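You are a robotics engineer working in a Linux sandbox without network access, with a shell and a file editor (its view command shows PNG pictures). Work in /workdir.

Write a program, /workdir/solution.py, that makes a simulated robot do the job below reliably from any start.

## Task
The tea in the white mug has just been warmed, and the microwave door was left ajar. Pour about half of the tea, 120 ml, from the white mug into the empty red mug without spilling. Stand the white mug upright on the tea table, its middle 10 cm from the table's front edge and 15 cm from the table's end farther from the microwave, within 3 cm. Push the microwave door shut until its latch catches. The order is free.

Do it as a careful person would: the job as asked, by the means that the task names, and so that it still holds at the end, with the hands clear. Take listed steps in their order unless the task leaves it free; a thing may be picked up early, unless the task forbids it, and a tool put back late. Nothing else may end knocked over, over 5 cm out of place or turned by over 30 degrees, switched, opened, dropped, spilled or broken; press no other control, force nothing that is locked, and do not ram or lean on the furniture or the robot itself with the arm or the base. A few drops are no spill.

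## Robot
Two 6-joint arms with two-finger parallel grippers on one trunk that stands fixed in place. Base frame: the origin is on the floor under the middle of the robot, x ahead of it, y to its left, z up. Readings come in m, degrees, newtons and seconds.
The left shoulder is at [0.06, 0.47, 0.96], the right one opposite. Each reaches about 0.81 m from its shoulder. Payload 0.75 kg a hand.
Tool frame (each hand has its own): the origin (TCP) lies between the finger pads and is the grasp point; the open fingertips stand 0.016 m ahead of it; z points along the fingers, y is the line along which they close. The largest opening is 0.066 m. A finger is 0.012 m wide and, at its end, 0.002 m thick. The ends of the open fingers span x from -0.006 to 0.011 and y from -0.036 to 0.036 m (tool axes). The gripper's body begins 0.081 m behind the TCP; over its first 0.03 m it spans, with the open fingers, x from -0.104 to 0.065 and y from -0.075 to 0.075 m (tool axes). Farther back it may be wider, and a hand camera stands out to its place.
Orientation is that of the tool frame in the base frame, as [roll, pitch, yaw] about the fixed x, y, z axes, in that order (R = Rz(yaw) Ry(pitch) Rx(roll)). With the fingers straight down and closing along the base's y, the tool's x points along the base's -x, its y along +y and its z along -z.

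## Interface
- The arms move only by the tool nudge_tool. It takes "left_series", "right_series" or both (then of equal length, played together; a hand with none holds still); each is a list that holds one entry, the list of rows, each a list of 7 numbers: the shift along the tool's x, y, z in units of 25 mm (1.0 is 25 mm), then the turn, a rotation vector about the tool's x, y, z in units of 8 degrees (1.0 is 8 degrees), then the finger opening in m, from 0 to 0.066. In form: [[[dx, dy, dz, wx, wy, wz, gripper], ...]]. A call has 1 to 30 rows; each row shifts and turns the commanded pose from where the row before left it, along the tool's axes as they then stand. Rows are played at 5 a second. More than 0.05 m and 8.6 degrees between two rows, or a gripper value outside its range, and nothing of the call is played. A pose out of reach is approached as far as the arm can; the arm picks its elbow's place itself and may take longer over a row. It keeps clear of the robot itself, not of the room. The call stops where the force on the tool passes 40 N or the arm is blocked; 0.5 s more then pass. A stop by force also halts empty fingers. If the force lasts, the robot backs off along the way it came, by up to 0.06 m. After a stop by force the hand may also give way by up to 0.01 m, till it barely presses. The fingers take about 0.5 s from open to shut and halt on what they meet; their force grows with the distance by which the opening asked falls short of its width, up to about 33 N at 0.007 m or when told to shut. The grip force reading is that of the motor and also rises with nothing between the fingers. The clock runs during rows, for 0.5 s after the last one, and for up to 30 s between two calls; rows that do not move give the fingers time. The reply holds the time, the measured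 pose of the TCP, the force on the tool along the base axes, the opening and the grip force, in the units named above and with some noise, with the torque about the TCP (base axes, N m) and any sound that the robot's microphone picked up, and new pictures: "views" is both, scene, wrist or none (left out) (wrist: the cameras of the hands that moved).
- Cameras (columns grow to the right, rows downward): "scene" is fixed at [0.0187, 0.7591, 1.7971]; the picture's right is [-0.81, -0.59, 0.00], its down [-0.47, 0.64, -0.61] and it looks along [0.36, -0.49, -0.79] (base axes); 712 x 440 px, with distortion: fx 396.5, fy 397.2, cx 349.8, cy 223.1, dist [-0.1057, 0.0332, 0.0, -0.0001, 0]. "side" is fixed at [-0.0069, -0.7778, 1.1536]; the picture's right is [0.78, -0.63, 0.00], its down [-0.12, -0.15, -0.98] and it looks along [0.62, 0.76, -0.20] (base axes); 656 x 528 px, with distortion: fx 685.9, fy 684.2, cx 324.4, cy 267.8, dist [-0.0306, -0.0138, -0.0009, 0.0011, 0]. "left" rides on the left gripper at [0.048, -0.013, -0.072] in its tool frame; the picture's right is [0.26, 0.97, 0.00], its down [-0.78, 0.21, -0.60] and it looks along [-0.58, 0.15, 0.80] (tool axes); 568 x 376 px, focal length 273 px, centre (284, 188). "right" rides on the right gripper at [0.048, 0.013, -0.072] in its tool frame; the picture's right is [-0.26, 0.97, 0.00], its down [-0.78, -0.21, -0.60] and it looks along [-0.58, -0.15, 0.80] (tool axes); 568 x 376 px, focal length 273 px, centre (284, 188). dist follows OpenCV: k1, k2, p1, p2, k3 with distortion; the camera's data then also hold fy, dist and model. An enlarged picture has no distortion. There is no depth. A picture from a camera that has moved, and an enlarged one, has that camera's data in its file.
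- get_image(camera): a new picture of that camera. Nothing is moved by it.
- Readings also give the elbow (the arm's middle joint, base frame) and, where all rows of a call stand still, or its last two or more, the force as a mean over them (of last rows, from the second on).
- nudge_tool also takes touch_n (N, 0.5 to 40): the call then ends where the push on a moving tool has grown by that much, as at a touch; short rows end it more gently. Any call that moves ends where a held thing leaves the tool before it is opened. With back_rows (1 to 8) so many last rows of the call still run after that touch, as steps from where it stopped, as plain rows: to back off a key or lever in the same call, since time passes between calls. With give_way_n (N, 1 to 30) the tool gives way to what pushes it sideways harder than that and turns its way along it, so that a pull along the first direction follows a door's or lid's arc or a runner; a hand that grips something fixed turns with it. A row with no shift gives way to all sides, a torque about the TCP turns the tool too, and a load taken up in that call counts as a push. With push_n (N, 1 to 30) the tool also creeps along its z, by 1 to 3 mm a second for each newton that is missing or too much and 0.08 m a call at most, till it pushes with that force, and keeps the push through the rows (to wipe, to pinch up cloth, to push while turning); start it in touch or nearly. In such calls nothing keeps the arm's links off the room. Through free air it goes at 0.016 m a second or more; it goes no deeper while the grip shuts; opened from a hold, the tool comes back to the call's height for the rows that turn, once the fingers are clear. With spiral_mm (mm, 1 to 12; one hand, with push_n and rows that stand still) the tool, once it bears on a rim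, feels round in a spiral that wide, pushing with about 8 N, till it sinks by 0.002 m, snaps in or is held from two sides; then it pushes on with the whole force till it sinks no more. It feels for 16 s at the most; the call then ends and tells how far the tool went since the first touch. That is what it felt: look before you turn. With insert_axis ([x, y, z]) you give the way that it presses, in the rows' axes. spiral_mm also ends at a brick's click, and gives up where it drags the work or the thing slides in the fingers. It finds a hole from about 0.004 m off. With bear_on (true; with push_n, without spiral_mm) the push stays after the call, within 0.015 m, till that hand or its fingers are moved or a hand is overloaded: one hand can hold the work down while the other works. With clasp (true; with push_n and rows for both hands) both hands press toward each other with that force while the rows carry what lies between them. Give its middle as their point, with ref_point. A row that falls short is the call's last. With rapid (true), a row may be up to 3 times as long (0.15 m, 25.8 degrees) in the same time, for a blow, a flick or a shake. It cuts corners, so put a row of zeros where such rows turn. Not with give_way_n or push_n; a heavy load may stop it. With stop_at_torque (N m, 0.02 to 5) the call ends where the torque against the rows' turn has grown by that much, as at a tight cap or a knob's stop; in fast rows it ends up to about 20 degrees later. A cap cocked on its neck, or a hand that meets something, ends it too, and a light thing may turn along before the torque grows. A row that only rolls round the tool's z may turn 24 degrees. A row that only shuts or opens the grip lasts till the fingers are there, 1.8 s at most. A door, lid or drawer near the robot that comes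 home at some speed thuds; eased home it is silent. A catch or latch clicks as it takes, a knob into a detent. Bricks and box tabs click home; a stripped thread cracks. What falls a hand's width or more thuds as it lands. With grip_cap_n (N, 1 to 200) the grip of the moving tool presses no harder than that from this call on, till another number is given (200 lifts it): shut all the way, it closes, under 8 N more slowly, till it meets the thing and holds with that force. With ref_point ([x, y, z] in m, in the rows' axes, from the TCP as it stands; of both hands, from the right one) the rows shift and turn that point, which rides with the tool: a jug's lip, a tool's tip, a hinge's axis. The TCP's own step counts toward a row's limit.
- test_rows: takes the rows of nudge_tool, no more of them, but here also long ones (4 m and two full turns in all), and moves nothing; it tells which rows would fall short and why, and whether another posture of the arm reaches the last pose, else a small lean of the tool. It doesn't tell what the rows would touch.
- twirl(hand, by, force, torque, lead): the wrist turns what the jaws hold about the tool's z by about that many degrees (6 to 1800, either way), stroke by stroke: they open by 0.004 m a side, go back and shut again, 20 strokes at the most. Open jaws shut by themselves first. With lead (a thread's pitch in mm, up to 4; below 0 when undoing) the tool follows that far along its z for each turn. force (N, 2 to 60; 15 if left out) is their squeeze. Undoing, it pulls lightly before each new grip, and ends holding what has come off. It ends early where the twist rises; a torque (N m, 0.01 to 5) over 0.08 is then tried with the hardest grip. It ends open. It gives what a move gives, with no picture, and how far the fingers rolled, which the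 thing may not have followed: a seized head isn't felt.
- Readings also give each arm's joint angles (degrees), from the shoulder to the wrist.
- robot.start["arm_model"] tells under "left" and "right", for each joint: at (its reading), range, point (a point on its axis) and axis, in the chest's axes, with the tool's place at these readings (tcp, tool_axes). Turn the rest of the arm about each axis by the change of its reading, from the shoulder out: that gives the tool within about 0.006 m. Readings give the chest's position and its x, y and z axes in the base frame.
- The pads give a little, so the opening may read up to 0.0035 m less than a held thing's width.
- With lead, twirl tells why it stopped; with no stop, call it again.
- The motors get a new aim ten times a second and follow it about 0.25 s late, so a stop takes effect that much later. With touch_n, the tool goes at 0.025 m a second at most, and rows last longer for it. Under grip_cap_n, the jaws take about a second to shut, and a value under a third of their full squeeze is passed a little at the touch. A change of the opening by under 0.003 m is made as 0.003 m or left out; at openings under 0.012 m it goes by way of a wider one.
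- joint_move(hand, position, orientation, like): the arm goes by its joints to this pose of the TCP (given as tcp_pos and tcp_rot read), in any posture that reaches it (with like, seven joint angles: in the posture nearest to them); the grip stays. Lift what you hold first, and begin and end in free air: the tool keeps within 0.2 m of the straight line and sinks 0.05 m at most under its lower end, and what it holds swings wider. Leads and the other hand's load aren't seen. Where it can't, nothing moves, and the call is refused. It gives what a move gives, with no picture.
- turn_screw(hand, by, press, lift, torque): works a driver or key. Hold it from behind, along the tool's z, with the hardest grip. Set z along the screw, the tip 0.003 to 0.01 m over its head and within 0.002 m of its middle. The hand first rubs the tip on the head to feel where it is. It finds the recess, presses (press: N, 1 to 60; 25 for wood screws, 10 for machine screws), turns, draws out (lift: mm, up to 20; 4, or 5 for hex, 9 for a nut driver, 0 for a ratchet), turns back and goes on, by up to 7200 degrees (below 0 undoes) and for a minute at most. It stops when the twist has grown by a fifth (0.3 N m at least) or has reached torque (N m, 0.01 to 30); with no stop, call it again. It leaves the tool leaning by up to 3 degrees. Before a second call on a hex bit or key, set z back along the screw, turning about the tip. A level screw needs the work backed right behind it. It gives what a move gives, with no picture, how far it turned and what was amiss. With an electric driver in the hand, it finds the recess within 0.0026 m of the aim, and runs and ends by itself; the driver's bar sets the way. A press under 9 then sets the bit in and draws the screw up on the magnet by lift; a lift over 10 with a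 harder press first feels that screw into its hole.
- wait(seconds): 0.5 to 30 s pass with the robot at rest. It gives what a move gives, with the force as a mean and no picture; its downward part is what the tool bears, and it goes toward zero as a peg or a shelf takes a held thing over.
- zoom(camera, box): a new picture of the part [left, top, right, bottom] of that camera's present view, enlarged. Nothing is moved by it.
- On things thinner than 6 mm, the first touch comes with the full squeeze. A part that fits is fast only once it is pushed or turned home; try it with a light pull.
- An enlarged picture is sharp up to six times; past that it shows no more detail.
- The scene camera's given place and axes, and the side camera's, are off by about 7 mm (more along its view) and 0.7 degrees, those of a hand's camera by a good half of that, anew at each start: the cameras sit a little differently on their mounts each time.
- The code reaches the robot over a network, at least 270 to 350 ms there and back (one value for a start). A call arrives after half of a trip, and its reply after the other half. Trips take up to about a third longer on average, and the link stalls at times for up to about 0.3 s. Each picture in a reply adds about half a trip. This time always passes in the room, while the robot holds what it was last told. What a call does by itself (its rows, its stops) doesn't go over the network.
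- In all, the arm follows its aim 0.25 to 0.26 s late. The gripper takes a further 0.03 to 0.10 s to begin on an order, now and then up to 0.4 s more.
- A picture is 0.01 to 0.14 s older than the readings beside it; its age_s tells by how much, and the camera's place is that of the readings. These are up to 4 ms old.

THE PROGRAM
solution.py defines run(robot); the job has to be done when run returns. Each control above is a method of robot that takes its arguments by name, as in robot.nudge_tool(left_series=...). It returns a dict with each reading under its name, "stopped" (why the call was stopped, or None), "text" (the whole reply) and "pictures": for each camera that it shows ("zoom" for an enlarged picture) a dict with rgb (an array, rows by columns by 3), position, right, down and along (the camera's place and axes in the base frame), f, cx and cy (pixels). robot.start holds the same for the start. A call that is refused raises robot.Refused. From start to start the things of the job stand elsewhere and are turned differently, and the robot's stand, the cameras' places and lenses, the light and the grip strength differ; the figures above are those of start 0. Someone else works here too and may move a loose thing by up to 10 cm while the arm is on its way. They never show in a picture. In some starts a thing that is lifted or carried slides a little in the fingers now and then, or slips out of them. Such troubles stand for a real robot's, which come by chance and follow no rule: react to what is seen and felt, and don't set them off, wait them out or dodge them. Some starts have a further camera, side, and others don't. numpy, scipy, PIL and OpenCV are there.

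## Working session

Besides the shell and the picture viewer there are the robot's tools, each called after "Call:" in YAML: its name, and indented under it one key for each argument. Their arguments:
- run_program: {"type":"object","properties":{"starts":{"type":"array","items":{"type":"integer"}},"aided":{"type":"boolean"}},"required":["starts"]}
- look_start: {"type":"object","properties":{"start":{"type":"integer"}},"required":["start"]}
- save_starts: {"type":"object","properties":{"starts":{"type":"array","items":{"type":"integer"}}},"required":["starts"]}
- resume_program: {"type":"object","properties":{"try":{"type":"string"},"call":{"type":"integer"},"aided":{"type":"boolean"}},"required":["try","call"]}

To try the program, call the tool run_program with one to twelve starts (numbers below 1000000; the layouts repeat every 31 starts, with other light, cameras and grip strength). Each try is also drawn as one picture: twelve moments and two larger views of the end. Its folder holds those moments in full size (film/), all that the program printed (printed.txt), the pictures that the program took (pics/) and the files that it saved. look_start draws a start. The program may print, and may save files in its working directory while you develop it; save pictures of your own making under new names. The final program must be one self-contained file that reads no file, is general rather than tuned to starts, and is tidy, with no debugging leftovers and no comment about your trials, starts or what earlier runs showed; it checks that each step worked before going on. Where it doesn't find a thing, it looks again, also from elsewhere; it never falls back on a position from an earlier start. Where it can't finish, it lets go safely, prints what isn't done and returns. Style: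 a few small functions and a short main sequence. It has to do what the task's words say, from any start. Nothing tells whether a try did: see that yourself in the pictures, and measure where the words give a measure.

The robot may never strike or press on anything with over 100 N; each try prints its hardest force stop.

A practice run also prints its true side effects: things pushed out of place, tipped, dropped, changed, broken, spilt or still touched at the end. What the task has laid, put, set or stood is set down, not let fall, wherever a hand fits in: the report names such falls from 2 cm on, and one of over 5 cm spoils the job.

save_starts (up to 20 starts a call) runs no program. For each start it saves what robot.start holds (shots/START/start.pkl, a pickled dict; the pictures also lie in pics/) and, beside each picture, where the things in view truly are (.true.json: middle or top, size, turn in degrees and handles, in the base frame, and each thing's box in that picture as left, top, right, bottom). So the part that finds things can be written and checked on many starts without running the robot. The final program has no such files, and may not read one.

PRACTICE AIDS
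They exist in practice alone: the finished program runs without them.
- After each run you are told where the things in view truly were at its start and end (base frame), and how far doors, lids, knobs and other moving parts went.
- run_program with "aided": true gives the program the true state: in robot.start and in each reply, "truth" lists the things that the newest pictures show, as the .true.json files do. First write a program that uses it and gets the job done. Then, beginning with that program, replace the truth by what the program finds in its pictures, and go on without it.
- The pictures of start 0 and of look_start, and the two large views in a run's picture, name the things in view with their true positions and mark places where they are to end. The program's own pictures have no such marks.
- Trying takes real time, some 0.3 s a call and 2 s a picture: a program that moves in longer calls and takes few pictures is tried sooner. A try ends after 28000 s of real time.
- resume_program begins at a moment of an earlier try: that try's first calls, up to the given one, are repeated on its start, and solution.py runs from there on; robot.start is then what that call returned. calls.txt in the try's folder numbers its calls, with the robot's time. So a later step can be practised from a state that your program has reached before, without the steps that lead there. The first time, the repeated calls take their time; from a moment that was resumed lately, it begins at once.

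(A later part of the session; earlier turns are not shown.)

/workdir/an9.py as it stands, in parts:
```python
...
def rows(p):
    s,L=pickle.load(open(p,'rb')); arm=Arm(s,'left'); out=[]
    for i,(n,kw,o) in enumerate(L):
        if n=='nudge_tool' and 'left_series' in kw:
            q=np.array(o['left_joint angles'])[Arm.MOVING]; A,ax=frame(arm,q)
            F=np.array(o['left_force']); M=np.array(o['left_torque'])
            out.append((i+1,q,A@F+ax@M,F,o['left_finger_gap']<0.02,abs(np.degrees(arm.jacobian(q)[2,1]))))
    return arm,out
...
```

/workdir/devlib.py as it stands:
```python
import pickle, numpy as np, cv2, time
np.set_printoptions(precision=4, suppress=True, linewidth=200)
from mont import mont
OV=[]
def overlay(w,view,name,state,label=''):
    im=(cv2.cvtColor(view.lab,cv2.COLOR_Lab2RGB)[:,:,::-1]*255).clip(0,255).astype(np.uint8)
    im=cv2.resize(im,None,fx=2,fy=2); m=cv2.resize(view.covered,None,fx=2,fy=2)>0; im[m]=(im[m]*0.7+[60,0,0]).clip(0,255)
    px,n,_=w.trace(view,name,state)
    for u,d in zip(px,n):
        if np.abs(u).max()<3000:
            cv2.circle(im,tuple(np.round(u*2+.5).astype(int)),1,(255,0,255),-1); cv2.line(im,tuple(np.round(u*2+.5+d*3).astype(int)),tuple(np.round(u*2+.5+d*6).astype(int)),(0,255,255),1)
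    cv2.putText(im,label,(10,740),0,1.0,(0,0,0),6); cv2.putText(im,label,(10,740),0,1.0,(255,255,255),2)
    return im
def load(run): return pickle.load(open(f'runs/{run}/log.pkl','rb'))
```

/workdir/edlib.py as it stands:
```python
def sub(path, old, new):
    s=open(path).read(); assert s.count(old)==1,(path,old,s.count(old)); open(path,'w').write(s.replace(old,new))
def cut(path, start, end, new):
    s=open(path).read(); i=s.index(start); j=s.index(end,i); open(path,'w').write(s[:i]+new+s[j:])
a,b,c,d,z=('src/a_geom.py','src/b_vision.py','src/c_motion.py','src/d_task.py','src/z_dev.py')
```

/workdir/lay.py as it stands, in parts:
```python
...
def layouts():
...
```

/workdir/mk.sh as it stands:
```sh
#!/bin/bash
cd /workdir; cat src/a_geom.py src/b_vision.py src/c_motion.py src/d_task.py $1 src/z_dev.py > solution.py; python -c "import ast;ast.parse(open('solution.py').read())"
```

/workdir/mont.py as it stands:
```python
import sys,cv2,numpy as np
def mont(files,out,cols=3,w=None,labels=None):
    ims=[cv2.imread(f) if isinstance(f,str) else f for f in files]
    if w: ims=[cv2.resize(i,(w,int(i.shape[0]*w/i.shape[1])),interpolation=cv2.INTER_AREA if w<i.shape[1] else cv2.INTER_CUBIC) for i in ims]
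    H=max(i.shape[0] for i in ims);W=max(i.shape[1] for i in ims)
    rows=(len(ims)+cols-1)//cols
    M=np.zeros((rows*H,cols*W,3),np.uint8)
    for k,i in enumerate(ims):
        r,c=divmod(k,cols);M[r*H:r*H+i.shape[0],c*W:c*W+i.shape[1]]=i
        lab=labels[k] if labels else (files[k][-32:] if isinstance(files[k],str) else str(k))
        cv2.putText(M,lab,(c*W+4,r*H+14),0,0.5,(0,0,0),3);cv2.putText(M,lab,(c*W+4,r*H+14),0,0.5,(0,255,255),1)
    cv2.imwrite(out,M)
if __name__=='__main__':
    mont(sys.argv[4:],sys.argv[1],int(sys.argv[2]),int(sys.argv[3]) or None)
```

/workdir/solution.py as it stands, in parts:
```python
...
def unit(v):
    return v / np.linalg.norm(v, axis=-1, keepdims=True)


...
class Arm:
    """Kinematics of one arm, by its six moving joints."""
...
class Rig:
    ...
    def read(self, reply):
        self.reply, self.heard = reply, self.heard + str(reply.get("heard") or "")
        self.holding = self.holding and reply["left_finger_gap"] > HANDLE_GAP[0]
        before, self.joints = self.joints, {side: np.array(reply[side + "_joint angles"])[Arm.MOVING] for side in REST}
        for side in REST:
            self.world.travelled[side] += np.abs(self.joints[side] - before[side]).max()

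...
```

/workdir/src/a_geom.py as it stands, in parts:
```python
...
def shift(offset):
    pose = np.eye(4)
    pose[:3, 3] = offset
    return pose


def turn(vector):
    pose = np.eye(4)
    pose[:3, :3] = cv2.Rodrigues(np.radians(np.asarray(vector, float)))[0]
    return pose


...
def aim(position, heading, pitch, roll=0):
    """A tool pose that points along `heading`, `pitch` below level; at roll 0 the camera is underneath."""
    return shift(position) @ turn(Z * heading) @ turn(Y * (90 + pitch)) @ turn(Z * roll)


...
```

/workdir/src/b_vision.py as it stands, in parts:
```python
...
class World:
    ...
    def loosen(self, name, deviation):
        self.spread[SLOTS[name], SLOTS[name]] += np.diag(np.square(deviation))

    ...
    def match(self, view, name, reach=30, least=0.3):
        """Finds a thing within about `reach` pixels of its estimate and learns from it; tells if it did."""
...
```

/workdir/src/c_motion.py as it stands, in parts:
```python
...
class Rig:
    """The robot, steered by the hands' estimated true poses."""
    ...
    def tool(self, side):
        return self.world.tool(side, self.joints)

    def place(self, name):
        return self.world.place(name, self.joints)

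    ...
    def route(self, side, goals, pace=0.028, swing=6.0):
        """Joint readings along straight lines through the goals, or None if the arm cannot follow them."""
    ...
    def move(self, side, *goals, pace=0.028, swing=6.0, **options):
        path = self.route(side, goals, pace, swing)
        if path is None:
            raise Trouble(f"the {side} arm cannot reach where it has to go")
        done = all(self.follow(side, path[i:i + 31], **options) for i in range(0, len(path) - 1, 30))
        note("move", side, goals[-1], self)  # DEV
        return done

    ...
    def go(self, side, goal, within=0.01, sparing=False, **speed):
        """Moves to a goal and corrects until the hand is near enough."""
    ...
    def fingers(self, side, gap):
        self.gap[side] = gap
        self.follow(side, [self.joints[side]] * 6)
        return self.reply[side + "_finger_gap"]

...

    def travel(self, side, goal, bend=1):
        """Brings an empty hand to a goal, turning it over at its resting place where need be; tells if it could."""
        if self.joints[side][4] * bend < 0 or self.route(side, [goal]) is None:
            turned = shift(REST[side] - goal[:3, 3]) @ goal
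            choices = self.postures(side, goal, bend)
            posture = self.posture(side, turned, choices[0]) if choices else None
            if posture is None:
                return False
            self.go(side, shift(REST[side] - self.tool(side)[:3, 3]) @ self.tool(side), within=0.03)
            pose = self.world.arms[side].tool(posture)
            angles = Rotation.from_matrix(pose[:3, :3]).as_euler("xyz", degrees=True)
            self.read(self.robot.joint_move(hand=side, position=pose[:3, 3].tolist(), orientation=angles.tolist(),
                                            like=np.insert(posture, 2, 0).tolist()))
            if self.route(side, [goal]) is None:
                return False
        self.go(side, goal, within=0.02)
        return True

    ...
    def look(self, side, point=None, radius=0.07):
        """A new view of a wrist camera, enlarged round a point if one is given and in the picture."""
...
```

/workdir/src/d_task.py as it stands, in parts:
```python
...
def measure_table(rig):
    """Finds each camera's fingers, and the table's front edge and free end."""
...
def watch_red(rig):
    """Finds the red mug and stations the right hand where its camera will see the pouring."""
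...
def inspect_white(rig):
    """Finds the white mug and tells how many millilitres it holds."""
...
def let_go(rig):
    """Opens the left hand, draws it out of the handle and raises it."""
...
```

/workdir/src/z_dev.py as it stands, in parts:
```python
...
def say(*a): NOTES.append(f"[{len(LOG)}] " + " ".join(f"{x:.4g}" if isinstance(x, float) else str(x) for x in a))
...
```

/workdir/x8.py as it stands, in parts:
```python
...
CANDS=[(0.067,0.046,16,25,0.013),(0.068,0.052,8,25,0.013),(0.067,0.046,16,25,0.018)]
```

View /workdir/start0/pics/000_side.png

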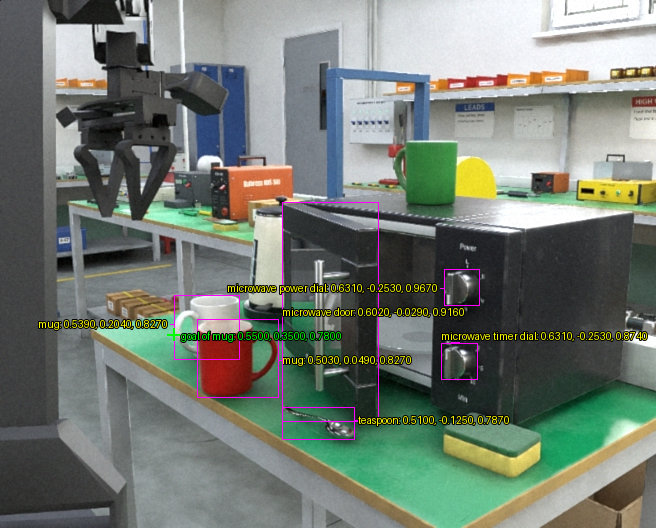

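```bash
cd /workdir; python mont.py v/m.jpg 4 380 runs/026_start97/z0[0-7].jpg; cat shots/0/pics/000_left.true.json | head -60; tail -30 runs/019_start113/notes.txt | cut -c1-200
```

```text
{"time_s": 0.0, "things": [{"name": "mug", "centre": [0.539, 0.204, 0.827], "size": [0.116, 0.078, 0.095], "yaw": -180.0, "tilt": 0, "foot_top_z": [0.78, 0.875], "handles": [[0.485, 0.204, 0.835]]}, {"name": "mug", "centre": [0.503, 0.049, 0.827], "size": [0.116, 0.078, 0.095], "yaw": -36.0, "tilt": 0, "foot_top_z": [0.78, 0.875], "handles": [[0.547, 0.017, 0.835]]}, {"name": "tea table", "top": [0.56, 0.05, 0.78], "size": [0.84, 0.19], "yaw": 90.0}, {"name": "microwave door", "centre": [0.602, -0.029, 0.916], "handles": [[0.507, -0.138, 0.916]], "moves": "turns", "axis": [0.0, 0.0, -1.0], "pivot": [0.644, 0.128, 0.91], "now": 20.0, "shut_open": [0.0, 100.0]}, {"name": "teaspoon", "centre": [0.51, -0.125, 0.787], "size": [0.14, 0.029, 0.014], "yaw": -90.0, "tilt": 0, "foot_top_z": [0.78, 0.794], "handles": [[0.51, -0.105, 0.787]]}, {"name": "microwave power dial", "centre": [0.631, -0.253, 0.967], "handles": [[0.63, -0.253, 0.967]], "moves": "turns", "axis": [1.0, 0.0, 0.0], "pivot": [0.644, -0.253, 0.967], "now": 180.0, "shut_open": [0.0, 180.0]}, {"name": "microwave timer dial", "centre": [0.631, -0.253, 0.874], "handles": [[0.63, -0.253, 0.874]], "moves": "turns", "axis": [1.0, 0.0, 0.0], "pivot": [0.644, -0.253, 0.874], "now": 0.0, "shut_open": [0.0, 300.0]}]}[102]   mv l t 176.8 [0.478 0.308 0.825] err [-0.6  0.5 -1. ] [0.2 0.2 0.2] q [ -1.  32. 118. -98. -64.  -4.] F [-9.3, 1.4, 5.1] 0.0278 
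[103]   mv l t 178.2 [0.482 0.294 0.818] err [-0.5 -1.1 -0.9] [ 0.1  0.  -0. ] q [  1.  34. 117. -96. -63.  -5.] F [-9.1, 1.1, 5.6] 0.0278 
[104]   mv l t 179.4 [0.484 0.284 0.812] err [-0.  -0.2 -0.7] [ 0.1 -0.1  0. ] q [  3.  35. 116. -94. -62.  -5.] F [-9.2, 1.8, 6.8] 0.0278 
[105] gap 0.0101 32.9
[106]   mv l t 183.4 [0.485 0.283 0.827] err [-0.  -0.4 -2.5] [0.2 0.3 0. ] q [  3.  33. 116. -96. -62.  -3.] F [11.6, -0.8, -16.1] 0.0094 
[107]   mv l t 186.2 [0.484 0.284 0.937] err [ 1.5  2.5 -0.6] [0.5 0.4 0.5] q [   2.   19.  111. -111.  -70.   14.] F [0.7, -1.0, -13.1] 0.0094 
[108]   mv l t 187.2 [0.486 0.286 0.936] err [ 0.  -0.   0.4] [ 0.   0.  -0.1] q [   2.   19.  111. -111.  -70.   14.] F [2.1, -1.3, -13.6] 0.0094 
[109]   mv l t 188.8 [0.493 0.24  0.94 ] err [-1.3 -0.3  3.2] [-0.1 -0.  -0.5] q [   9.   18.  112. -104.  -61.   16.] F [13.8, -1.0, -10.0] 0.0094 
[110]   mv l t 191.2 [0.493 0.24  0.85 ] err [ 0.8 -2.7  2.6] [-0.3 -0.   0.4] q [  9.  30. 113. -94. -59.  -1.] F [-1.5, 0.9, 1.3] 0.0094 
[111] match 34 held 1.00 0.83 [  0.5486   0.2349   0.8132   0.9341   2.3322 172.6059] [ 0.0052 -0.0028 -0.0005  1.098  -6.3727 -0.0923]
[112]   mv l t 193.3 [0.498 0.237 0.841] err [ 1.1 -2.3 -0.1] [-0.  -0.1 -0. ] q [ 11.  30. 118. -80. -54. -10.] F [2.2, 1.0, 0.8] 0.0094 
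[113]   mv l t 194.7 [0.498 0.237 0.836] err [ 0.2 -0.8  0. ] [-0.3  0.2  0.3] q [ 11.  31. 118. -79. -54. -11.] F [2.7, -1.5, 2.6] 0.0094 
[113]   down 0.02503 0.7998 [2.7, -1.5, 2.6]
[114]   mv l t 196.1 [0.498 0.237 0.831] err [-0.5  0.4 -0.7] [-0.1  0.1  0.3] q [ 11.  32. 118. -78. -55. -13.] F [-6.7, -0.4, 2.9] 0.0094 
[114]   down 0.01982 0.794 [-6.7, -0.4, 2.9]
[115]   mv l t 197.5 [0.498 0.237 0.825] err [ 0.5  0.3 -1.9] [ 0.   0.  -0.1] q [ 11.  33. 117. -78. -55. -13.] F [-10.6, 1.0, 3.0] 0.0094 
[115]   down 0.01402 0.7871 [-10.6, 1.0, 3.0]
[116]   mv l t 198.9 [0.498 0.237 0.818] err [ 1.  -1.6 -0.4] [-0.  -0.4 -0. ] q [ 11.  34. 117. -77. -55. -15.] F [-5.2, 2.2, 2.5] 0.0094 
[116]   down 0.007058 0.7821 [-5.2, 2.2, 2.5]
[117]   mv l t 200.3 [0.498 0.237 0.813] err [-0.5 -0.7 -0.9] [ 0.1  0.  -0.1] q [ 11.  35. 117. -77. -55. -15.] F [-5.0, 0.9, 2.1] 0.0094 
[117]   down 0.002061 0.7761 [-5.0, 0.9, 2.1]
[118]   mv l t 201.7 [0.498 0.237 0.807] err [2.6 0.3 3.2] [-0.1 -0.8  0.1] q [ 11.  35. 117. -76. -56. -17.] F [-7.5, 1.1, 4.5] 0.0094 
[118]   down -0.003883 0.7751 [-7.5, 1.1, 4.5]
[120]   mv l t 205.9 [0.479 0.287 0.837] err [-0.6  1.1 -2.7] [-0.   0.7 -0. ] q [  3.  29. 124. -84. -59. -15.] F [10.0, -2.0, -10.5] 0.0254 
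[122]   mv l t 209.7 [0.451 0.353 0.941] err [-0.3  2.3 -1.5] [-0.2  0.2  0.3] q [  -8.    8.  129. -102.  -66.    2.] F [11.5, 0.0, -6.1] 0.0654 
[123]   mv l t 212.2 [0.38 0.3  1.12] err [-1.5  1.5  3.5] [-0.2 -0.1 -0.2] q [   1.  -23.  124. -117.  -68.   44.] F [1.6, -0.8, -8.3] 0.0654 
[125]   mv l t 217.8 [0.379 0.366 1.024] err [ 1.6 -3.1 -2.2] [ 0.1  1.  -0. ] q [ 15. -13. 113.   4.  66. -12.] F [12.7, -4.2, 4.3] 0.0654 
[126] match 35 table 0.70 0.97 [0.4469 0.3915 0.78   0.     0.     0.3994] 
[126] match 36 white 1.00 0.76 [   0.5627    0.2396    0.78      0.        0.     -178.4934] 
[126] placed [ 0.0072 -0.0034  0.    ]
```

View /workdir/v/m.jpg

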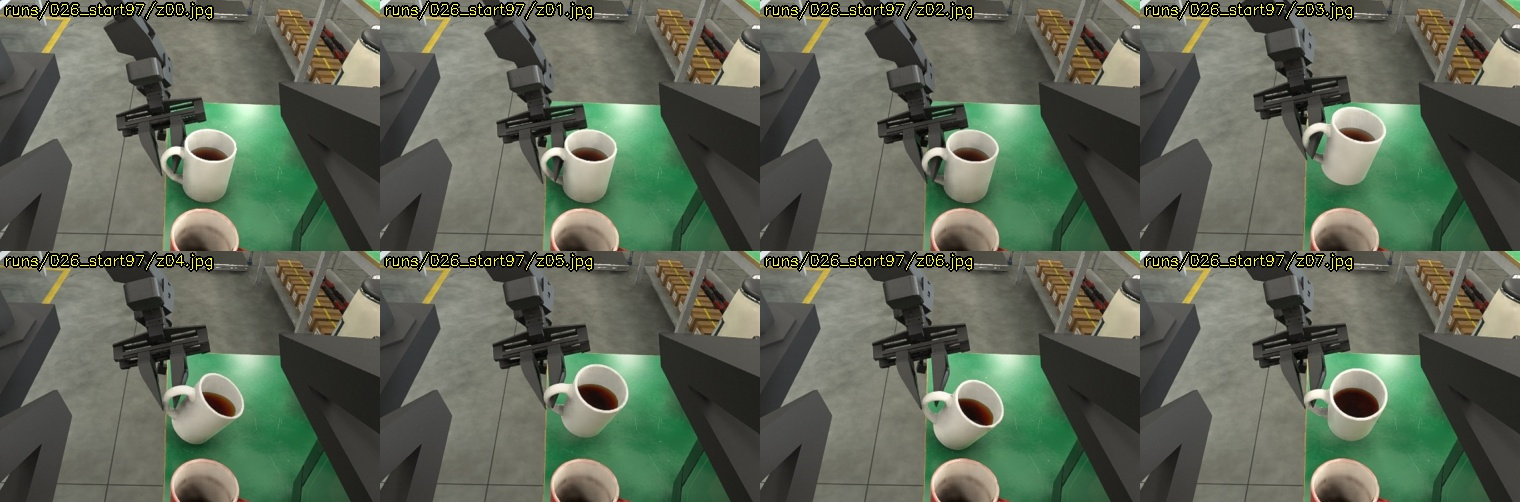

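```bash
cd /workdir; cat > an11.py <<'E'
import pickle,glob,sys,numpy as np
for f in sorted(glob.glob('runs/0*_start*/log.pkl')):
    try: st,L=pickle.load(open(f,'rb'))
    except Exception as e: continue
    held=False; rows=[]; ev=False
    for i,(n,kw,o) in enumerate(L):
        if 'left_finger_gap' not in o: continue
        if n=='nudge_tool' and 'left_series' in kw:
            g=kw['left_series'][0][-1][6]
            if g==0 and not held: held=True; t0=o['time']; g0=o['left_finger_gap']; rows.append('| grasp %.1f'%(g0*1000))
            elif g>0: held=False
        if held and abs(o['left_finger_gap']-g0)>0.0009:
            rows.append('t+%.1f gap %.1f F%.0f'%(o['time']-t0,o['left_finger_gap']*1000,o['left_grip_force'])); g0=o['left_finger_gap']; ev|= o['left_grip_force']<20
    if any('t+' in r for r in rows) and int(f[5:8])>=9: print(f[5:-8],'EV' if ev else '',' '.join(rows)[:230])
E
python an11.py; grep -H "match .* held" runs/0{10,12}_start62/notes.txt runs/018_start67/notes.txt runs/0{19,25}_start{101,113}/notes.txt | sed 's/  */ /g; s/runs.//; s/.notes.txt//' | awk '{print}' | sed -E 's/\[[^]]*\] \[/[/2' | cut -c1-150 | head -40
```

```text
010_start62:[43] match 19 held 0.59 0.94 [ 0.3636 0.0918 0.8779 3.5124 -0.8544 161.657 ] [ 0.0025 -0.0094 -0.0016 -1.4812 -4.2582 -0.7418]
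010_start62:[45] match 21 held 0.38 0.96 [ 0.3286 0.0194 0.8209 -9.8456 32.3464 -164.9819] [ 0. -0.0056 0.0009 -0.3145 -1.6748 -1.2812]
010_start62:[47] match 23 held 0.36 0.97 [ 0.3184 0.0165 0.8183 -9.4767 34.9494 -164.8435] [-0.0001 -0.006 0.0012 0.017 -1.376 -1.2337]
010_start62:[63] match 37 held 1.00 0.63 [ 0.5495 0.3535 0.8042 9.9319 2.0747 -169.5401] [ 0.0064 -0.0038 -0.004 -8.923 -2.176 8.3343]
012_start62:[43] match 20 held 0.96 0.70 [ 0.467 0.0135 0.9639 1.5471 1.322 167.2402] [ 0.0033 -0.0108 -0.0044 1.0423 -5.1692 -0.8232]
012_start62:[45] match 22 held 1.00 0.77 [ 0.4483 0.0159 0.926 -17.9906 33.4609 -164.1408] [ 0.0023 -0.0068 0.0002 1.1466 -6.093 -0.829 ]
012_start62:[47] match 24 held 1.00 0.76 [ 0.4413 0.0118 0.9125 -17.6651 31.9459 -165.0248] [ 0.0017 -0.007 0.0012 1.4359 -5.989 -1.1797]
012_start62:[55] match 30 held 0.97 0.76 [ 0.4718 0.0067 0.9698 1.2203 -2.2512 176.205 ] [ 0.0046 -0.0084 0.0031 0.5269 -4.4685 -0.9511]
012_start62:[63] match 36 held 1.00 0.76 [ 0.4698 0.0137 0.961 3.2183 1.3294 179.1745] [ 0.0044 -0.0089 0.0032 -2.1972 -5.8425 1.8778]
012_start62:[71] match 42 held 0.88 0.76 [ 0.4656 0.0173 0.9735 -0.0734 -0.6228 177.0272] [ 0.0049 -0.0096 0.0039 -2.1902 -6.0508 2.9407]
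012_start62:[73] match 44 held 1.00 0.77 [ 0.4346 0.0194 0.9251 -15.601 35.3197 -167.579 ] [ 0.0043 -0.01 0.0048 -1.062 -7.2488 2.1394]
012_start62:[75] match 46 held 1.00 0.75 [ 0.4341 0.0177 0.9105 -15.5223 33.2344 -166.9018] [ 0.0041 -0.0097 0.0051 -0.6844 -7.0648 2.2564]
012_start62:[83] match 50 held 1.00 0.81 [ 0.5581 0.3296 0.8065 -0.0688 -1.1957 179.7178] [ 0.0039 -0.0086 0. -0.5506 -5.2241 2.0503]
012_start62:[126] match 61 held 1.00 0.57 [ 0.5509 0.3679 0.8078 19.6662 0.1267 -175.6269] [ 0.0073 -0.0092 -0.0072 -17.4478 -6.0786 11.37 ]
018_start67:[56] match 20 held 0.86 0.73 [ 0.4941 -0.1173 0.9691 -3.698 -0.7462 -176.3539] [ -0.001 -0.0054 0.0035 -12.8984 -8.6625 15.8089]
018_start67:[58] match 22 held 1.00 0.80 [ 0.4583 -0.1298 0.9294 -20.3883 30.9075 178.0343] [ 0.0025 -0.0051 0.0057 -12.1786 -8.7936 15.9646]
018_start67:[60] match 24 held 1.00 0.80 [ 0.4536 -0.1422 0.9171 -20.2732 30.768 177.1884] [ 0.0028 -0.0047 0.0066 -12.2452 -8.1763 15.6682]
019_start101:[48] match 20 held 0.99 0.44 [ 0.5059 0.0149 0.9545 17.4445 7.567 169.1443] [ 0.0002 0.0113 -0.0029 -12.7727 -14.9856 1.6885]
019_start101:[48] match 21 held 1.00 0.52 [ 0.529 0.0232 0.9561 24.1442 -9.108 156.4122] [ -0.0062 -0.0028 -0.0145 -22.896 0.0951 -11.8889]
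019_start101:[52] match 22 held 1.00 0.73 [ 0.5492 0.354 0.8096 30.1195 0.801 171.8265] [ 0.0053 0.0033 -0.0029 -27.7553 -8.2737 -0.4453]
019_start113:[60] match 20 held 1.00 0.24 [ 0.5052 -0.1598 0.9752 -25.1573 3.4769 160.8799] [-0.009 0.0094 -0.0056 8.8508 -8.4477 -4.7384]
019_start113:[60] match 21 held 1.00 0.30 [ 0.4875 -0.1113 0.9143 -5.0272 30.3763 -166.021 ] [ -0.0101 0.0015 -0.0256 -2.771 -38.8879 31.4291]
019_start113:[68] match 22 held 0.95 0.26 [ 0.5487 0.2419 0.7895 17.7377 18.8112 170.6909] [ -0.0048 0.0014 -0.0029 -13.2819 -24.4561 -2.706 ]
019_start113:[68] match 23 held 0.82 0.28 [ 0.5489 0.2065 0.7631 -18.6458 31.0898 -179.5037] [ -0.0167 0.0161 -0.0215 24.5998 -31.933 8.0938]
019_start113:[111] match 34 held 1.00 0.83 [ 0.5486 0.2349 0.8132 0.9341 2.3322 172.6059] [ 0.0052 -0.0028 -0.0005 1.098 -6.3727 -0.0923]Traceback (most recent call last):
  File "/workdir/an11.py", line 6, in <module>
    for i,(n,kw,o) in enumerate(L):
          ^^^^^^^^
ValueError: too many values to unpack (expected 3)
```

```bash
cd /workdir; cat lay.py; python -c "
from lay import layouts
import numpy as np
np.set_printoptions(precision=3,suppress=True,linewidth=200)
for s,(W,R,T) in layouts().items(): print(s,'W',(W[:2]-T[:2]).round(3),int(W[5])%360,'R',(R[:2]-T[:2]).round(3),int(R[5])%360,'T',T[[0,1,5]].round(3))
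"; head -c 1500 x2.py
```

```text
import json,glob,numpy as np,pickle
def layouts():
    out={}
    for s in range(31):
        L=[t for f in glob.glob(f'shots/{s}/pics/*.true.json') for t in json.load(open(f))['things']]
        ms={tuple(t['centre']):t['yaw'] for t in L if t['name']=='mug' and t['centre'][2]<0.9}
        ms=sorted(ms.items(),key=lambda m:-m[0][1]); pv=[t['pivot'] for t in L if t['name']=='microwave door']; tb=([t['top'] for t in L if t['name']=='tea table'] or [[pv[0][0]-0.084,pv[0][1]-0.078]])[0]
        ax=[np.r_[np.array(c[:2])-0.019*np.array([np.cos(np.radians(y)),np.sin(np.radians(y))]),0.78,0,0,y] for c,y in ms]
        if len(ax)==2: out[s]=(ax[0],ax[1],np.array([tb[0]-0.11,tb[1]+0.45,0.78,0,0,0]))
    return out
0 W [ 0.108 -0.296] 180 R [ 0.038 -0.44 ] 324 T [0.45 0.5  0.  ]
1 W [ 0.067 -0.175] 180 R [ 0.1   -0.393] 285 T [0.45 0.5  0.  ]
2 W [ 0.089 -0.182] 180 R [ 0.095 -0.371] 46 T [0.45 0.45 0.  ]
3 W [ 0.095 -0.308] 180 R [ 0.036 -0.47 ] 346 T [0.45 0.5  0.  ]
4 W [ 0.07 -0.27] 180 R [ 0.048 -0.433] 339 T [0.45 0.5  0.  ]
5 W [ 0.116 -0.377] 180 R [ 0.064 -0.512] 187 T [0.45 0.4  0.  ]
6 W [ 0.116 -0.262] 180 R [ 0.122 -0.362] 262 T [0.45 0.5  0.  ]
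7 W [ 0.103 -0.188] 180 R [ 0.046 -0.443] 337 T [0.45 0.4  0.  ]
8 W [ 0.101 -0.335] 180 R [ 0.094 -0.437] 192 T [0.45 0.5  0.  ]
9 W [ 0.067 -0.106] 180 R [ 0.082 -0.346] 207 T [0.5 0.5 0. ]
10 W [ 0.126 -0.162] 180 R [ 0.074 -0.346] 59 T [0.45 0.45 0.  ]
11 W [ 0.114 -0.374] 180 R [ 0.087 -0.478] 250 T [0.5 0.5 0. ]
12 W [ 0.106 -0.235] 180 R [ 0.097 -0.394] 103 T [0.5 0.5 0. ]
13 W [ 0.109 -0.243] 180 R [ 0.054 -0.38 ] 354 T [0.45 0.45 0.  ]
14 W [ 0.08  -0.233] 180 R [ 0.103 -0.393] 25 T [0.45 0.45 0.  ]
15 W [ 0.1   -0.221] 180 R [ 0.053 -0.355] 28 T [0.45 0.45 0.  ]
16 W [ 0.079 -0.225] 180 R [ 0.066 -0.376] 93 T [0.45 0.5  0.  ]
17 W [ 0.121 -0.155] 180 R [ 0.114 -0.409] 64 T [0.45 0.4  0.  ]
18 W [ 0.1   -0.165] 180 R [ 0.127 -0.339] 43 T [0.45 0.45 0.  ]
19 W [ 0.081 -0.238] 180 R [ 0.055 -0.421] 98 T [0.45 0.5  0.  ]
20 W [ 0.095 -0.381] 180 R [ 0.075 -0.495] 221 T [0.45 0.4  0.  ]
21 W [ 0.09  -0.195] 180 R [ 0.118 -0.41 ] 219 T [0.45 0.45 0.  ]
22 W [ 0.089 -0.296] 180 R [ 0.076 -0.431] 294 T [0.45 0.45 0.  ]
23 W [ 0.076 -0.32 ] 180 R [ 0.1   -0.472] 206 T [0.45 0.5  0.  ]
24 W [ 0.113 -0.235] 180 R [ 0.111 -0.356] 257 T [0.45 0.45 0.  ]
25 W [ 0.119 -0.238] 180 R [ 0.121 -0.414] 259 T [0.5 0.5 0. ]
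26 W [ 0.093 -0.23 ] 180 R [ 0.102 -0.371] 284 T [0.45 0.45 0.  ]
27 W [ 0.115 -0.296] 180 R [ 0.071 -0.39 ] 180 T [0.45 0.5  0.  ]
28 W [ 0.076 -0.235] 180 R [ 0.088 -0.472] 258 T [0.45 0.45 0.  ]
29 W [ 0.115 -0.282] 180 R [ 0.062 -0.455] 15 T [0.45 0.5  0.  ]
30 W [ 0.092 -0.252] 180 R [ 0.036 -0.476] 300 T [0.45 0.5  0.  ]
def run(robot):
    import pickle
    s0 = ARM_START
    arm = Arm(s0, "left"); arm.limits[2, 0] = 0
    def state(o):
        q = np.array(o["left_joint angles"])[Arm.MOVING]
        links = list(arm.links(q)); pts = np.array([apply(l, p) for l, p in zip(links, arm.points)]); ax = np.array([l[:3, :3] @ a for l, a in zip(links, arm.axes)])
        F = np.array(o["left_force"]); return q, np.cross(ax, pts[4] - pts) @ F + ax @ np.array(o["left_torque"]), F
    q0, t, F = state(robot.start); say(q0, t, F)
    cmd = q0 + [0, -0.3, -1.0, 0, 0, 0]; tot = np.zeros(6)
    def step(d, n=1):
        nonlocal cmd, tot
        rows = []
        for _ in range(n):
            s = invert(arm.tool(cmd)) @ arm.tool(cmd + d); cmd = cmd + d; tot = tot + d
            rows.append(np.r_[s[:3, 3] / 0.025, rotation_of(s) / 8, 0].tolist())
        o = robot.nudge_tool(left_series=[rows]); q, t, F = state(o)
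        say("cmd", tot[1:3], "q", (q - q0)[1:3].round(1), "tau", t[1:3].round(1), "F", np.linalg.norm(F).round(), (o["stopped"] or "")[:20])
        return o["stopped"]
    step(np.array([0, 0, -0.6, 0, 0, 0]), 2)
    for i in range(16):
        if step(np.array([0, -0.5, 0, 0, 0, 0])): return
    for v in (0.2, 0.35, 0.5, 0.7):
        if step(np.array([0, -v, 0, 0, 0, 0]), 6): return
```

```bash
cd /workdir; sed -i 's/for i,(n,kw,o) in enumerate(L):/for i,(n,kw,o,*_) in enumerate(L):/; s/^for f in sorted(glob.glob(.runs.0\*_start\*.log.pkl.)):/for f in sorted(glob.glob("runs\/0[1-9]*_start*\/log.pkl")):/' an11.py; python an11.py 2>&1 | tail -30
```

```text
010_start42 EV | grasp 8.8 t+41.6 gap 7.8 F20
010_start62  | grasp 9.2 t+37.1 gap 6.5 F33
011_start42  | grasp 9.1 t+24.0 gap 8.1 F20
012_start48  | grasp 8.2 t+24.8 gap 7.3 F24
012_start62  | grasp 10.2 t+48.0 gap 9.2 F34 | grasp 9.5 t+4.8 gap 7.8 F33
018_start67  | grasp 9.4 t+5.0 gap 8.1 F33
018_start79  | grasp 8.8 t+24.5 gap 7.8 F21
018_start87  | grasp 9.9 t+23.3 gap 8.4 F22
019_start101  | grasp 10.2 t+19.5 gap 9.2 F33
019_start113  | grasp 9.6 t+5.2 gap 12.0 F33 t+28.1 gap 10.9 F33 t+36.7 gap 8.0 F33 t+38.3 gap 6.2 F33 | grasp 10.1
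019_start94  | grasp 8.3 t+45.4 gap 7.0 F33
019_start99  | grasp 9.2 t+24.4 gap 7.8 F33
025_start113 EV | grasp 8.6 t+3.4 gap 15.8 F1 t+5.0 gap 8.6 F33 t+6.7 gap 17.9 F17 t+8.3 gap 11.8 F33
026_start97  | grasp 8.8 t+2.6 gap 7.1 F30 | grasp 9.0 | grasp 10.4 | grasp 11.8 | grasp 0.0
```

```bash
cd /workdir; cat > x7.py <<'E'

SHOT = [0]
def shot(rig, lab):
    o = rig.robot.zoom(camera="right", box=[214, 50, 384, 220]); cv2.imwrite(f"z{SHOT[0]:02d}.jpg", o["pictures"]["zoom"]["rgb"][:, :, ::-1]); SHOT[0] += 1
    t = max((t for t in o["truth"] if t["name"] == "mug" and t["centre"][2] < 1.05), key=lambda t: t["centre"][1])
    say("SHOT", SHOT[0] - 1, lab, round(rig.reply["left_finger_gap"] * 1000, 1), round(rig.reply["left_grip_force"]), "rel", np.round((np.array(t["handles"][0]) - rig.reply["left_tcp_pos"]) * 1000), "h-c", np.round((np.array(t["handles"][0]) - t["centre"]) * 1000), "foot", t["foot_top_z"][0], "yaw", t["yaw"], "tilt", t["tilt"], rig.reply.get("heard") or "")
    return t["tilt"]
def deep(rig, dp):
    def approach(standoff): return rig.place("white") @ GRASP @ shift(-standoff * Z)
    assert rig.travel("left", shift(0.05 * Z) @ approach(0.16 + dp), -1)
    for lift, standoff in ((0.05, 0.16), (0, 0.13), (0, 0.065)):
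        rig.go("left", shift(lift * Z) @ approach(standoff + dp), within=0.005 + lift)
        rig.world.loosen("white", [0.008, 0.008, 0.002, 0, 0, 4])
        assert rig.world.match(rig.look("left"), "white")
    rig.fingers("left", 0.028)
    for standoff in (0.045, 0.028, 0.012, 0): rig.go("left", approach(standoff + dp), within=0.002, pace=0.008)
    if dp:
        rig.fingers("left", 0.018)
        rig.go("left", approach(dp / 2), within=0.002, pace=0.004)
        rig.go("left", approach(0), within=0.002, pace=0.004)
    shot(rig, "in")
    rig.fingers("left", 0.0); rig.holding = True
def run(robot):
    global GRASP
    rig = Rig(robot); measure_table(rig); watch_red(rig)
    for x, z, al, p, dp in CANDS:
        GRASP = shift([x, 0, z]) @ turn(Y * al) @ aim([0, 0, 0], 90, p) @ shift(dp * Z)
        say("SHOT ====", x, z, al, p, dp)
        inspect_white(rig); deep(rig, dp); home = rig.tool("left")
        shot(rig, "grasp")
        rig.move("left", shift(0.015 * Z) @ home, pace=0.003); rig.go("left", shift(0.05 * Z) @ home, pace=0.012); shot(rig, "lifted")
        for extra in (0.008, 0.008):
            rig.fingers("left", rig.reply["left_finger_gap"] + extra); rig.holding = True; tilt = shot(rig, "loose")
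            rig.fingers("left", 0.0); rig.holding = True; tilt = shot(rig, "shut")
            if tilt > 26: break
        rig.go("left", shift(0.02 * Z) @ home, pace=0.004); rig.fingers("left", 0.016); rig.go("left", home, within=0.003, pace=0.003)
        rig.holding = False; rig.fingers("left", 0.02); rig.move("left", home @ shift(-0.02 * Z), pace=0.004)
        let_go(rig)
        if shot(rig, "down") > 5: return
E
(cat x7.py; echo 'CANDS=[(0.069,0.052,8,22,0.022),(0.069,0.052,8,22,0.032),(0.066,0.042,24,27,0.022),(0.066,0.042,24,27,0.032),(0.063,0.035,32,33,0)]') > x8.py; ./mk.sh x8.py
```

```text
(no output)
```

Call:
run_program:
  starts: [97]
  aided: true

```text
start 97: the program ran to its end; ended at 23 s after 14 calls; force stops 0; side effects: none; picture: runs/027_start97/film.png
truly, at the start (base frame, m): mug middle [0.501, 0.23, 0.827], turned 180.0 degrees; mug middle [0.516, 0.06, 0.827], turned -21.0 degrees; tea table top [0.56, 0.05, 0.78], turned 90.0 degrees; microwave door middle [0.602, -0.029, 0.916], turned to 20.0 degrees (shut 0.0, open 100.0); teaspoon middle [0.51, -0.119, 0.787], turned -90.0 degrees; microwave power dial middle [0.63, -0.253, 0.967], turned to 180.0 degrees (shut 0.0, open 180.0); microwave timer dial middle [0.63, -0.253, 0.874], turned to 0.0 degrees (shut 0.0, open 300.0)
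truly, at the end (base frame, m): mug middle [0.501, 0.23, 0.827], turned 180.0 degrees; mug middle [0.516, 0.06, 0.827], turned -21.0 degrees; tea table top [0.56, 0.05, 0.78], turned 90.0 degrees; microwave door middle [0.602, -0.029, 0.916], turned to 20.0 degrees (shut 0.0, open 100.0); microwave power dial middle [0.63, -0.253, 0.967], turned to 180.0 degrees (shut 0.0, open 180.0); teaspoon middle [0.51, -0.119, 0.787], turned -90.0 degrees; mug middle [0.8, -0.032, 1.087], turned 90.0 degrees; microwave timer dial middle [0.63, -0.253, 0.874], turned to 0.0 degrees (shut 0.0, open 300.0); sponge middle [0.611, -0.324, 0.796]; kettle lid middle [0.811, 0.345, 0.995], turned to -0.0 degrees (shut 0.0, open 82.0); kettle switch middle [0.713, 0.293, 0.818], turned to 0.0 degrees (shut 0.0, open 14.0)
truly, parts that move: microwave door turns from 0 (shut) to 100 (open) degrees: 20 at the start, 20 to 20 on the way, 20 at the end; microwave power dial turns from 0 (shut) to 180 (open) degrees: 180 at the start, 180 to 180 on the way, 180 at the end; microwave timer dial turns from 0 (shut) to 300 (open) degrees: 0 at the start, 0 to 0 on the way, 0 at the end; kettle lid turns from 0 (shut) to 82 (open) degrees: -0 at the start, -0 to -0 on the way, -0 at the end; kettle switch turns from 0 (shut) to 14 (open) degrees: 0 at the start, 0 to 0 on the way, 0 at the end; microwave turntable turns from 0 (shut) to 90 (open) degrees: 0 at the start, 0 to 0 on the way, 0 at the end
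 67, in call
           ~~~~~~~~~~~~^^
Refused: it found no way there; nothing moved
```

```bash
cd /workdir; d=$(ls -d runs/*|tail -1); grep -E "SHOT|Error|Trouble" $d/notes.txt | sed 's/  */ /g; s/^\[[0-9]*\] SHOT//' | cut -c1-150
```

```text
 ==== 0.069 0.052 8 22 0.022
```

```bash
cd /workdir; tail -22 runs/027_start97/notes.txt | grep -v "^  File\|^    " | cut -c1-200; cat > an12.py <<'E'
import pickle,glob,sys,numpy as np
for f in sorted(glob.glob('runs/0[12][5-9]_start*/log.pkl')):
    st,L=pickle.load(open(f,'rb')); last=st; o_=[]
    for i,(n,kw,o,*_) in enumerate(L):
        if n=='joint_move': o_.append('%s %s->%s %.1fs'%(kw['hand'][0],np.delete(np.round(last[kw['hand']+'_joint angles']),2).astype(int).tolist(),np.delete(np.round(kw['like']),2).astype(int).tolist(),o['time']-last['time']))
        if 'time' in o: last=o
    if f[5:8] in('018','026'): print(f[5:-8]); print('   '+'\n   '.join(o_))
E
python an12.py | head -30; tail -3 runs/027_start97/calls.txt | cut -c1-400; python - <<'E'
import pickle
s=pickle.load(open('/workdir/shots/0/start.pkl','rb')); print(s['arm_model']['left']['range'])
E
```

```text
Refused: it found no way there; nothing moved

018_start67
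   l [17, -9, 92, 19, 84, -46]->[-1, -19, 119, -115, -67, 51] 4.1s
018_start73
   l [17, -8, 90, 19, 86, -43]->[-1, -17, 117, -115, -65, 55] 4.2s
   l [-1, -14, 112, -119, -75, 47]->[25, -7, 87, 5, 89, 7] 4.4s
018_start79
   l [22, -3, 83, 9, 94, -40]->[1, -17, 116, -119, -65, 52] 4.2s
   l [-1, -10, 110, -120, -80, 44]->[26, -7, 87, 1, 89, 3] 4.3s
018_start82
   l [19, -12, 97, 15, 78, -46]->[1, -22, 124, -119, -73, 51] 4.0s
   l [1, -13, 112, -122, -85, 39]->[27, -9, 90, 1, 83, 2] 4.3s
018_start87
   l [19, -4, 84, 15, 92, -41]->[-1, -18, 117, -113, -66, 51] 4.3s
   l [-4, -13, 117, -106, -78, 33]->[25, -7, 88, 6, 87, 4] 4.2s
018_start90
   l [20, -3, 84, 12, 94, -40]->[0, -17, 117, -116, -65, 52] 4.1s
   l [-2, -14, 114, -117, -76, 39]->[26, -8, 88, 3, 88, 5] 4.2s
026_start97
   l [22, -4, 84, 7, 92, -39]->[-2, -10, 112, -117, -78, 63] 4.4s
11 20.0 s nudge_tool
12 20.4 s zoom
13 22.9 s nudge_tool
[[-175.0, 175.0], [-104.0, 70.0], [0.0, 0.0], [2.0, 178.0], [-175.0, 175.0], [-105.0, 126.0], [-175.0, 175.0]]
```

```bash
cd /workdir; cat > t21.py <<'E'
from devlib import *
exec(open('solution.py').read().split('# ---------------- development')[0])
arm=Arm(pickle.load(open('shots/0/start.pkl','rb')),'left')
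for a,b in (([22,-4,84,7,92,-39],[-2,-10,112,-117,-78,63]),([1,-13,112,-122,-85,39],[27,-9,90,1,83,2])):
    a,b=np.array(a,float),np.array(b,float)
    for cuts in ((0,1),(0,.65,1),(0,.3,.7,1)):
        o=[]
        for s,e in zip(cuts,cuts[1:]):
            P=np.array([arm.tool(a+(b-a)*t)[:3,3] for t in np.linspace(s,e,21)]); d=unit(P[-1]-P[0]); r=P-P[0]; t=np.clip(r@d,0,np.linalg.norm(r[-1]))
            o.append('dev %.3f sink %.3f end %s'%(np.linalg.norm(r-t[:,None]*d,axis=1).max(),min(P[0,2],P[-1,2])-P[:,2].min(),P[-1].round(2)))
        print(cuts,o)
E
python t21.py
```

```text
(0, 1) ['dev 0.243 sink 0.000 end [0.39 0.31 1.11]']
(0, 0.65, 1) ['dev 0.081 sink 0.002 end [0.56 0.35 1.25]', 'dev 0.030 sink 0.000 end [0.39 0.31 1.11]']
(0, 0.3, 0.7, 1) ['dev 0.023 sink 0.002 end [0.55 0.41 1.18]', 'dev 0.054 sink 0.000 end [0.54 0.34 1.24]', 'dev 0.023 sink 0.000 end [0.39 0.31 1.11]']
(0, 1) ['dev 0.224 sink 0.000 end [0.38 0.3  1.12]']
(0, 0.65, 1) ['dev 0.081 sink 0.000 end [0.54 0.37 1.23]', 'dev 0.030 sink 0.000 end [0.38 0.3  1.12]']
(0, 0.3, 0.7, 1) ['dev 0.022 sink 0.000 end [0.5  0.29 1.25]', 'dev 0.052 sink 0.000 end [0.53 0.37 1.21]', 'dev 0.023 sink 0.000 end [0.38 0.3  1.12]']
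```

```bash
cd /workdir; python - <<'E'
from edlib import *
cut(c,"            pose = self.world.arms[side].tool(posture)\n","            if self.route(side, [goal]) is None:\n                return False\n        self.go(side, goal, within=0.02)","            self.turn_over(side, posture)\n")
sub(c,"    def travel(self, side, goal, bend=1):",'''    def turn_over(self, side, posture):
        """Goes by the joints to another posture, in two legs so that each stays near its straight line."""
        for joints in (0.35 * self.joints[side] + 0.65 * posture, posture):
            pose = self.world.arms[side].tool(joints)
            angles = Rotation.from_matrix(pose[:3, :3]).as_euler("xyz", degrees=True)
            self.read(self.robot.joint_move(hand=side, position=pose[:3, 3].tolist(), orientation=angles.tolist(),
                                            like=np.insert(joints, 2, 0).tolist()))

    def travel(self, side, goal, bend=1):''')
E
./mk.sh x8.py
```

```text
(no output)
```

Call:
run_program:
  starts: [97]
  aided: true

```text
start 97: the program ran to its end; ended at 217 s after 140 calls; force stops 0; side effects: spilled 6 ml or g; something was spilt; picture: runs/028_start97/film.png
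truly, at the start (base frame, m): mug middle [0.501, 0.23, 0.827], turned 180.0 degrees; mug middle [0.516, 0.06, 0.827], turned -21.0 degrees; tea table top [0.56, 0.05, 0.78], turned 90.0 degrees; microwave door middle [0.602, -0.029, 0.916], turned to 20.0 degrees (shut 0.0, open 100.0); teaspoon middle [0.51, -0.119, 0.787], turned -90.0 degrees; microwave power dial middle [0.63, -0.253, 0.967], turned to 180.0 degrees (shut 0.0, open 180.0); microwave timer dial middle [0.63, -0.253, 0.874], turned to 0.0 degrees (shut 0.0, open 300.0)
truly, at the end (base frame, m): mug middle [0.487, 0.181, 0.827], turned 162.0 degrees; mug middle [0.516, 0.06, 0.827], turned -21.0 degrees; tea table top [0.56, 0.05, 0.78], turned 90.0 degrees; microwave door middle [0.602, -0.029, 0.916], turned to 20.0 degrees (shut 0.0, open 100.0); kettle switch middle [0.713, 0.293, 0.818], turned to 0.0 degrees (shut 0.0, open 14.0); microwave power dial middle [0.63, -0.253, 0.967], turned to 180.0 degrees (shut 0.0, open 180.0); teaspoon middle [0.51, -0.119, 0.787], turned -90.0 degrees; microwave timer dial middle [0.63, -0.253, 0.874], turned to 0.0 degrees (shut 0.0, open 300.0); mug middle [0.8, -0.032, 1.087], turned 90.0 degrees; kettle middle [0.81, 0.317, 0.894], turned -90.0 degrees; kettle base middle [0.81, 0.348, 0.791], turned -90.0 degrees; kettle lid middle [0.811, 0.345, 0.995], turned to -0.0 degrees (shut 0.0, open 82.0); sponge middle [0.611, -0.324, 0.796]; microwave turntable middle [0.793, -0.042, 0.828], turned to 0.0 degrees (shut 0.0, open 90.0)
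truly, parts that move: microwave door turns from 0 (shut) to 100 (open) degrees: 20 at the start, 20 to 20 on the way, 20 at the end; microwave power dial turns from 0 (shut) to 180 (open) degrees: 180 at the start, 180 to 180 on the way, 180 at the end; microwave timer dial turns from 0 (shut) to 300 (open) degrees: 0 at the start, 0 to 0 on the way, 0 at the end; kettle lid turns from 0 (shut) to 82 (open) degrees: -0 at the start, -0 to -0 on the way, -0 at the end; kettle switch turns from 0 (shut) to 14 (open) degrees: 0 at the start, 0 to 0 on the way, 0 at the end; microwave turntable turns from 0 (shut) to 90 (open) degrees: 0 at the start, 0 to 0 on the way, 0 at the end
                       ~~~~^^^^^^^^^
  File "solution.py", line 999, in deep
    assert rig.world.match(rig.look("left"), "white")
           ~~~~~~~~~~~~~~~^^^^^^^^^^^^^^^^^^^^^^^^^^^
AssertionError
```

```bash
cd /workdir; cat > s.sh <<'E'
#!/bin/bash
cd /workdir; d=$(ls -d runs/*|tail -1); grep -E "SHOT|Error|Trouble|Refused|stopped|blocked" $d/notes.txt | sed 's/  */ /g; s/^\[[0-9]*\] SHOT//' | cut -c1-150
E
chmod +x s.sh; ./s.sh
```

```text
 ==== 0.069 0.052 8 22 0.022
 0 in 17.8 0 rel [14. 13. 20.] h-c [-53. -7. 8.] foot 0.78 yaw -173 tilt 0 
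 1 grasp 10.4 30 rel [12. 13. 20.] h-c [-53. -8. 8.] foot 0.78 yaw -172 tilt 0 
 2 lifted 7.7 30 rel [13. 14. 21.] h-c [-50. -6. 17.] foot 0.805 yaw -174 tilt 12 
 3 loose 18.2 8 rel [15. 7. 18.] h-c [-41. -10. 33.] foot 0.771 yaw -169 tilt 32 
 4 shut 8.4 30 rel [15. 6. 19.] h-c [-49. -9. 20.] foot 0.795 yaw -171 tilt 20 
 5 loose 19.6 11 rel [14. 6. 14.] h-c [-43. -3. 32.] foot 0.772 yaw -178 tilt 29 
 6 shut 9.7 30 rel [15. 4. 15.] h-c [-50. 2. 20.] foot 0.794 yaw 175 tilt 18 
 7 down 65.7 0 rel [ 19. -133. -97.] h-c [-53. 9. 8.] foot 0.78 yaw 170 tilt 0 
 ==== 0.069 0.052 8 22 0.032
 8 in 18.1 0 rel [15. 17. 24.] h-c [-53. -6. 8.] foot 0.78 yaw -174 tilt 0 
 9 grasp 10.6 30 rel [11. 17. 23.] h-c [-53. -5. 8.] foot 0.78 yaw -175 tilt 0 
 10 lifted 7.1 30 rel [13. 17. 24.] h-c [-50. -8. 19.] foot 0.8 yaw -172 tilt 12 
 11 loose 17.1 6 rel [14. 10. 21.] h-c [-42. -9. 33.] foot 0.772 yaw -170 tilt 30 
 12 shut 7.4 29 rel [15. 9. 22.] h-c [-49. -3. 23.] foot 0.79 yaw -178 tilt 20 
 13 loose 18.1 8 rel [13. 6. 14.] h-c [-46. -4. 29.] foot 0.771 yaw -176 tilt 26 
 14 shut 9.2 30 rel [15. 4. 14.] h-c [-51. -3. 17.] foot 0.788 yaw -180 tilt 21 
 15 down 65.5 0 rel [ 13. -118. -96.] h-c [-50. 17. 8.] foot 0.78 yaw 162 tilt 0 
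 ==== 0.066 0.042 24 27 0.022
AssertionError
```

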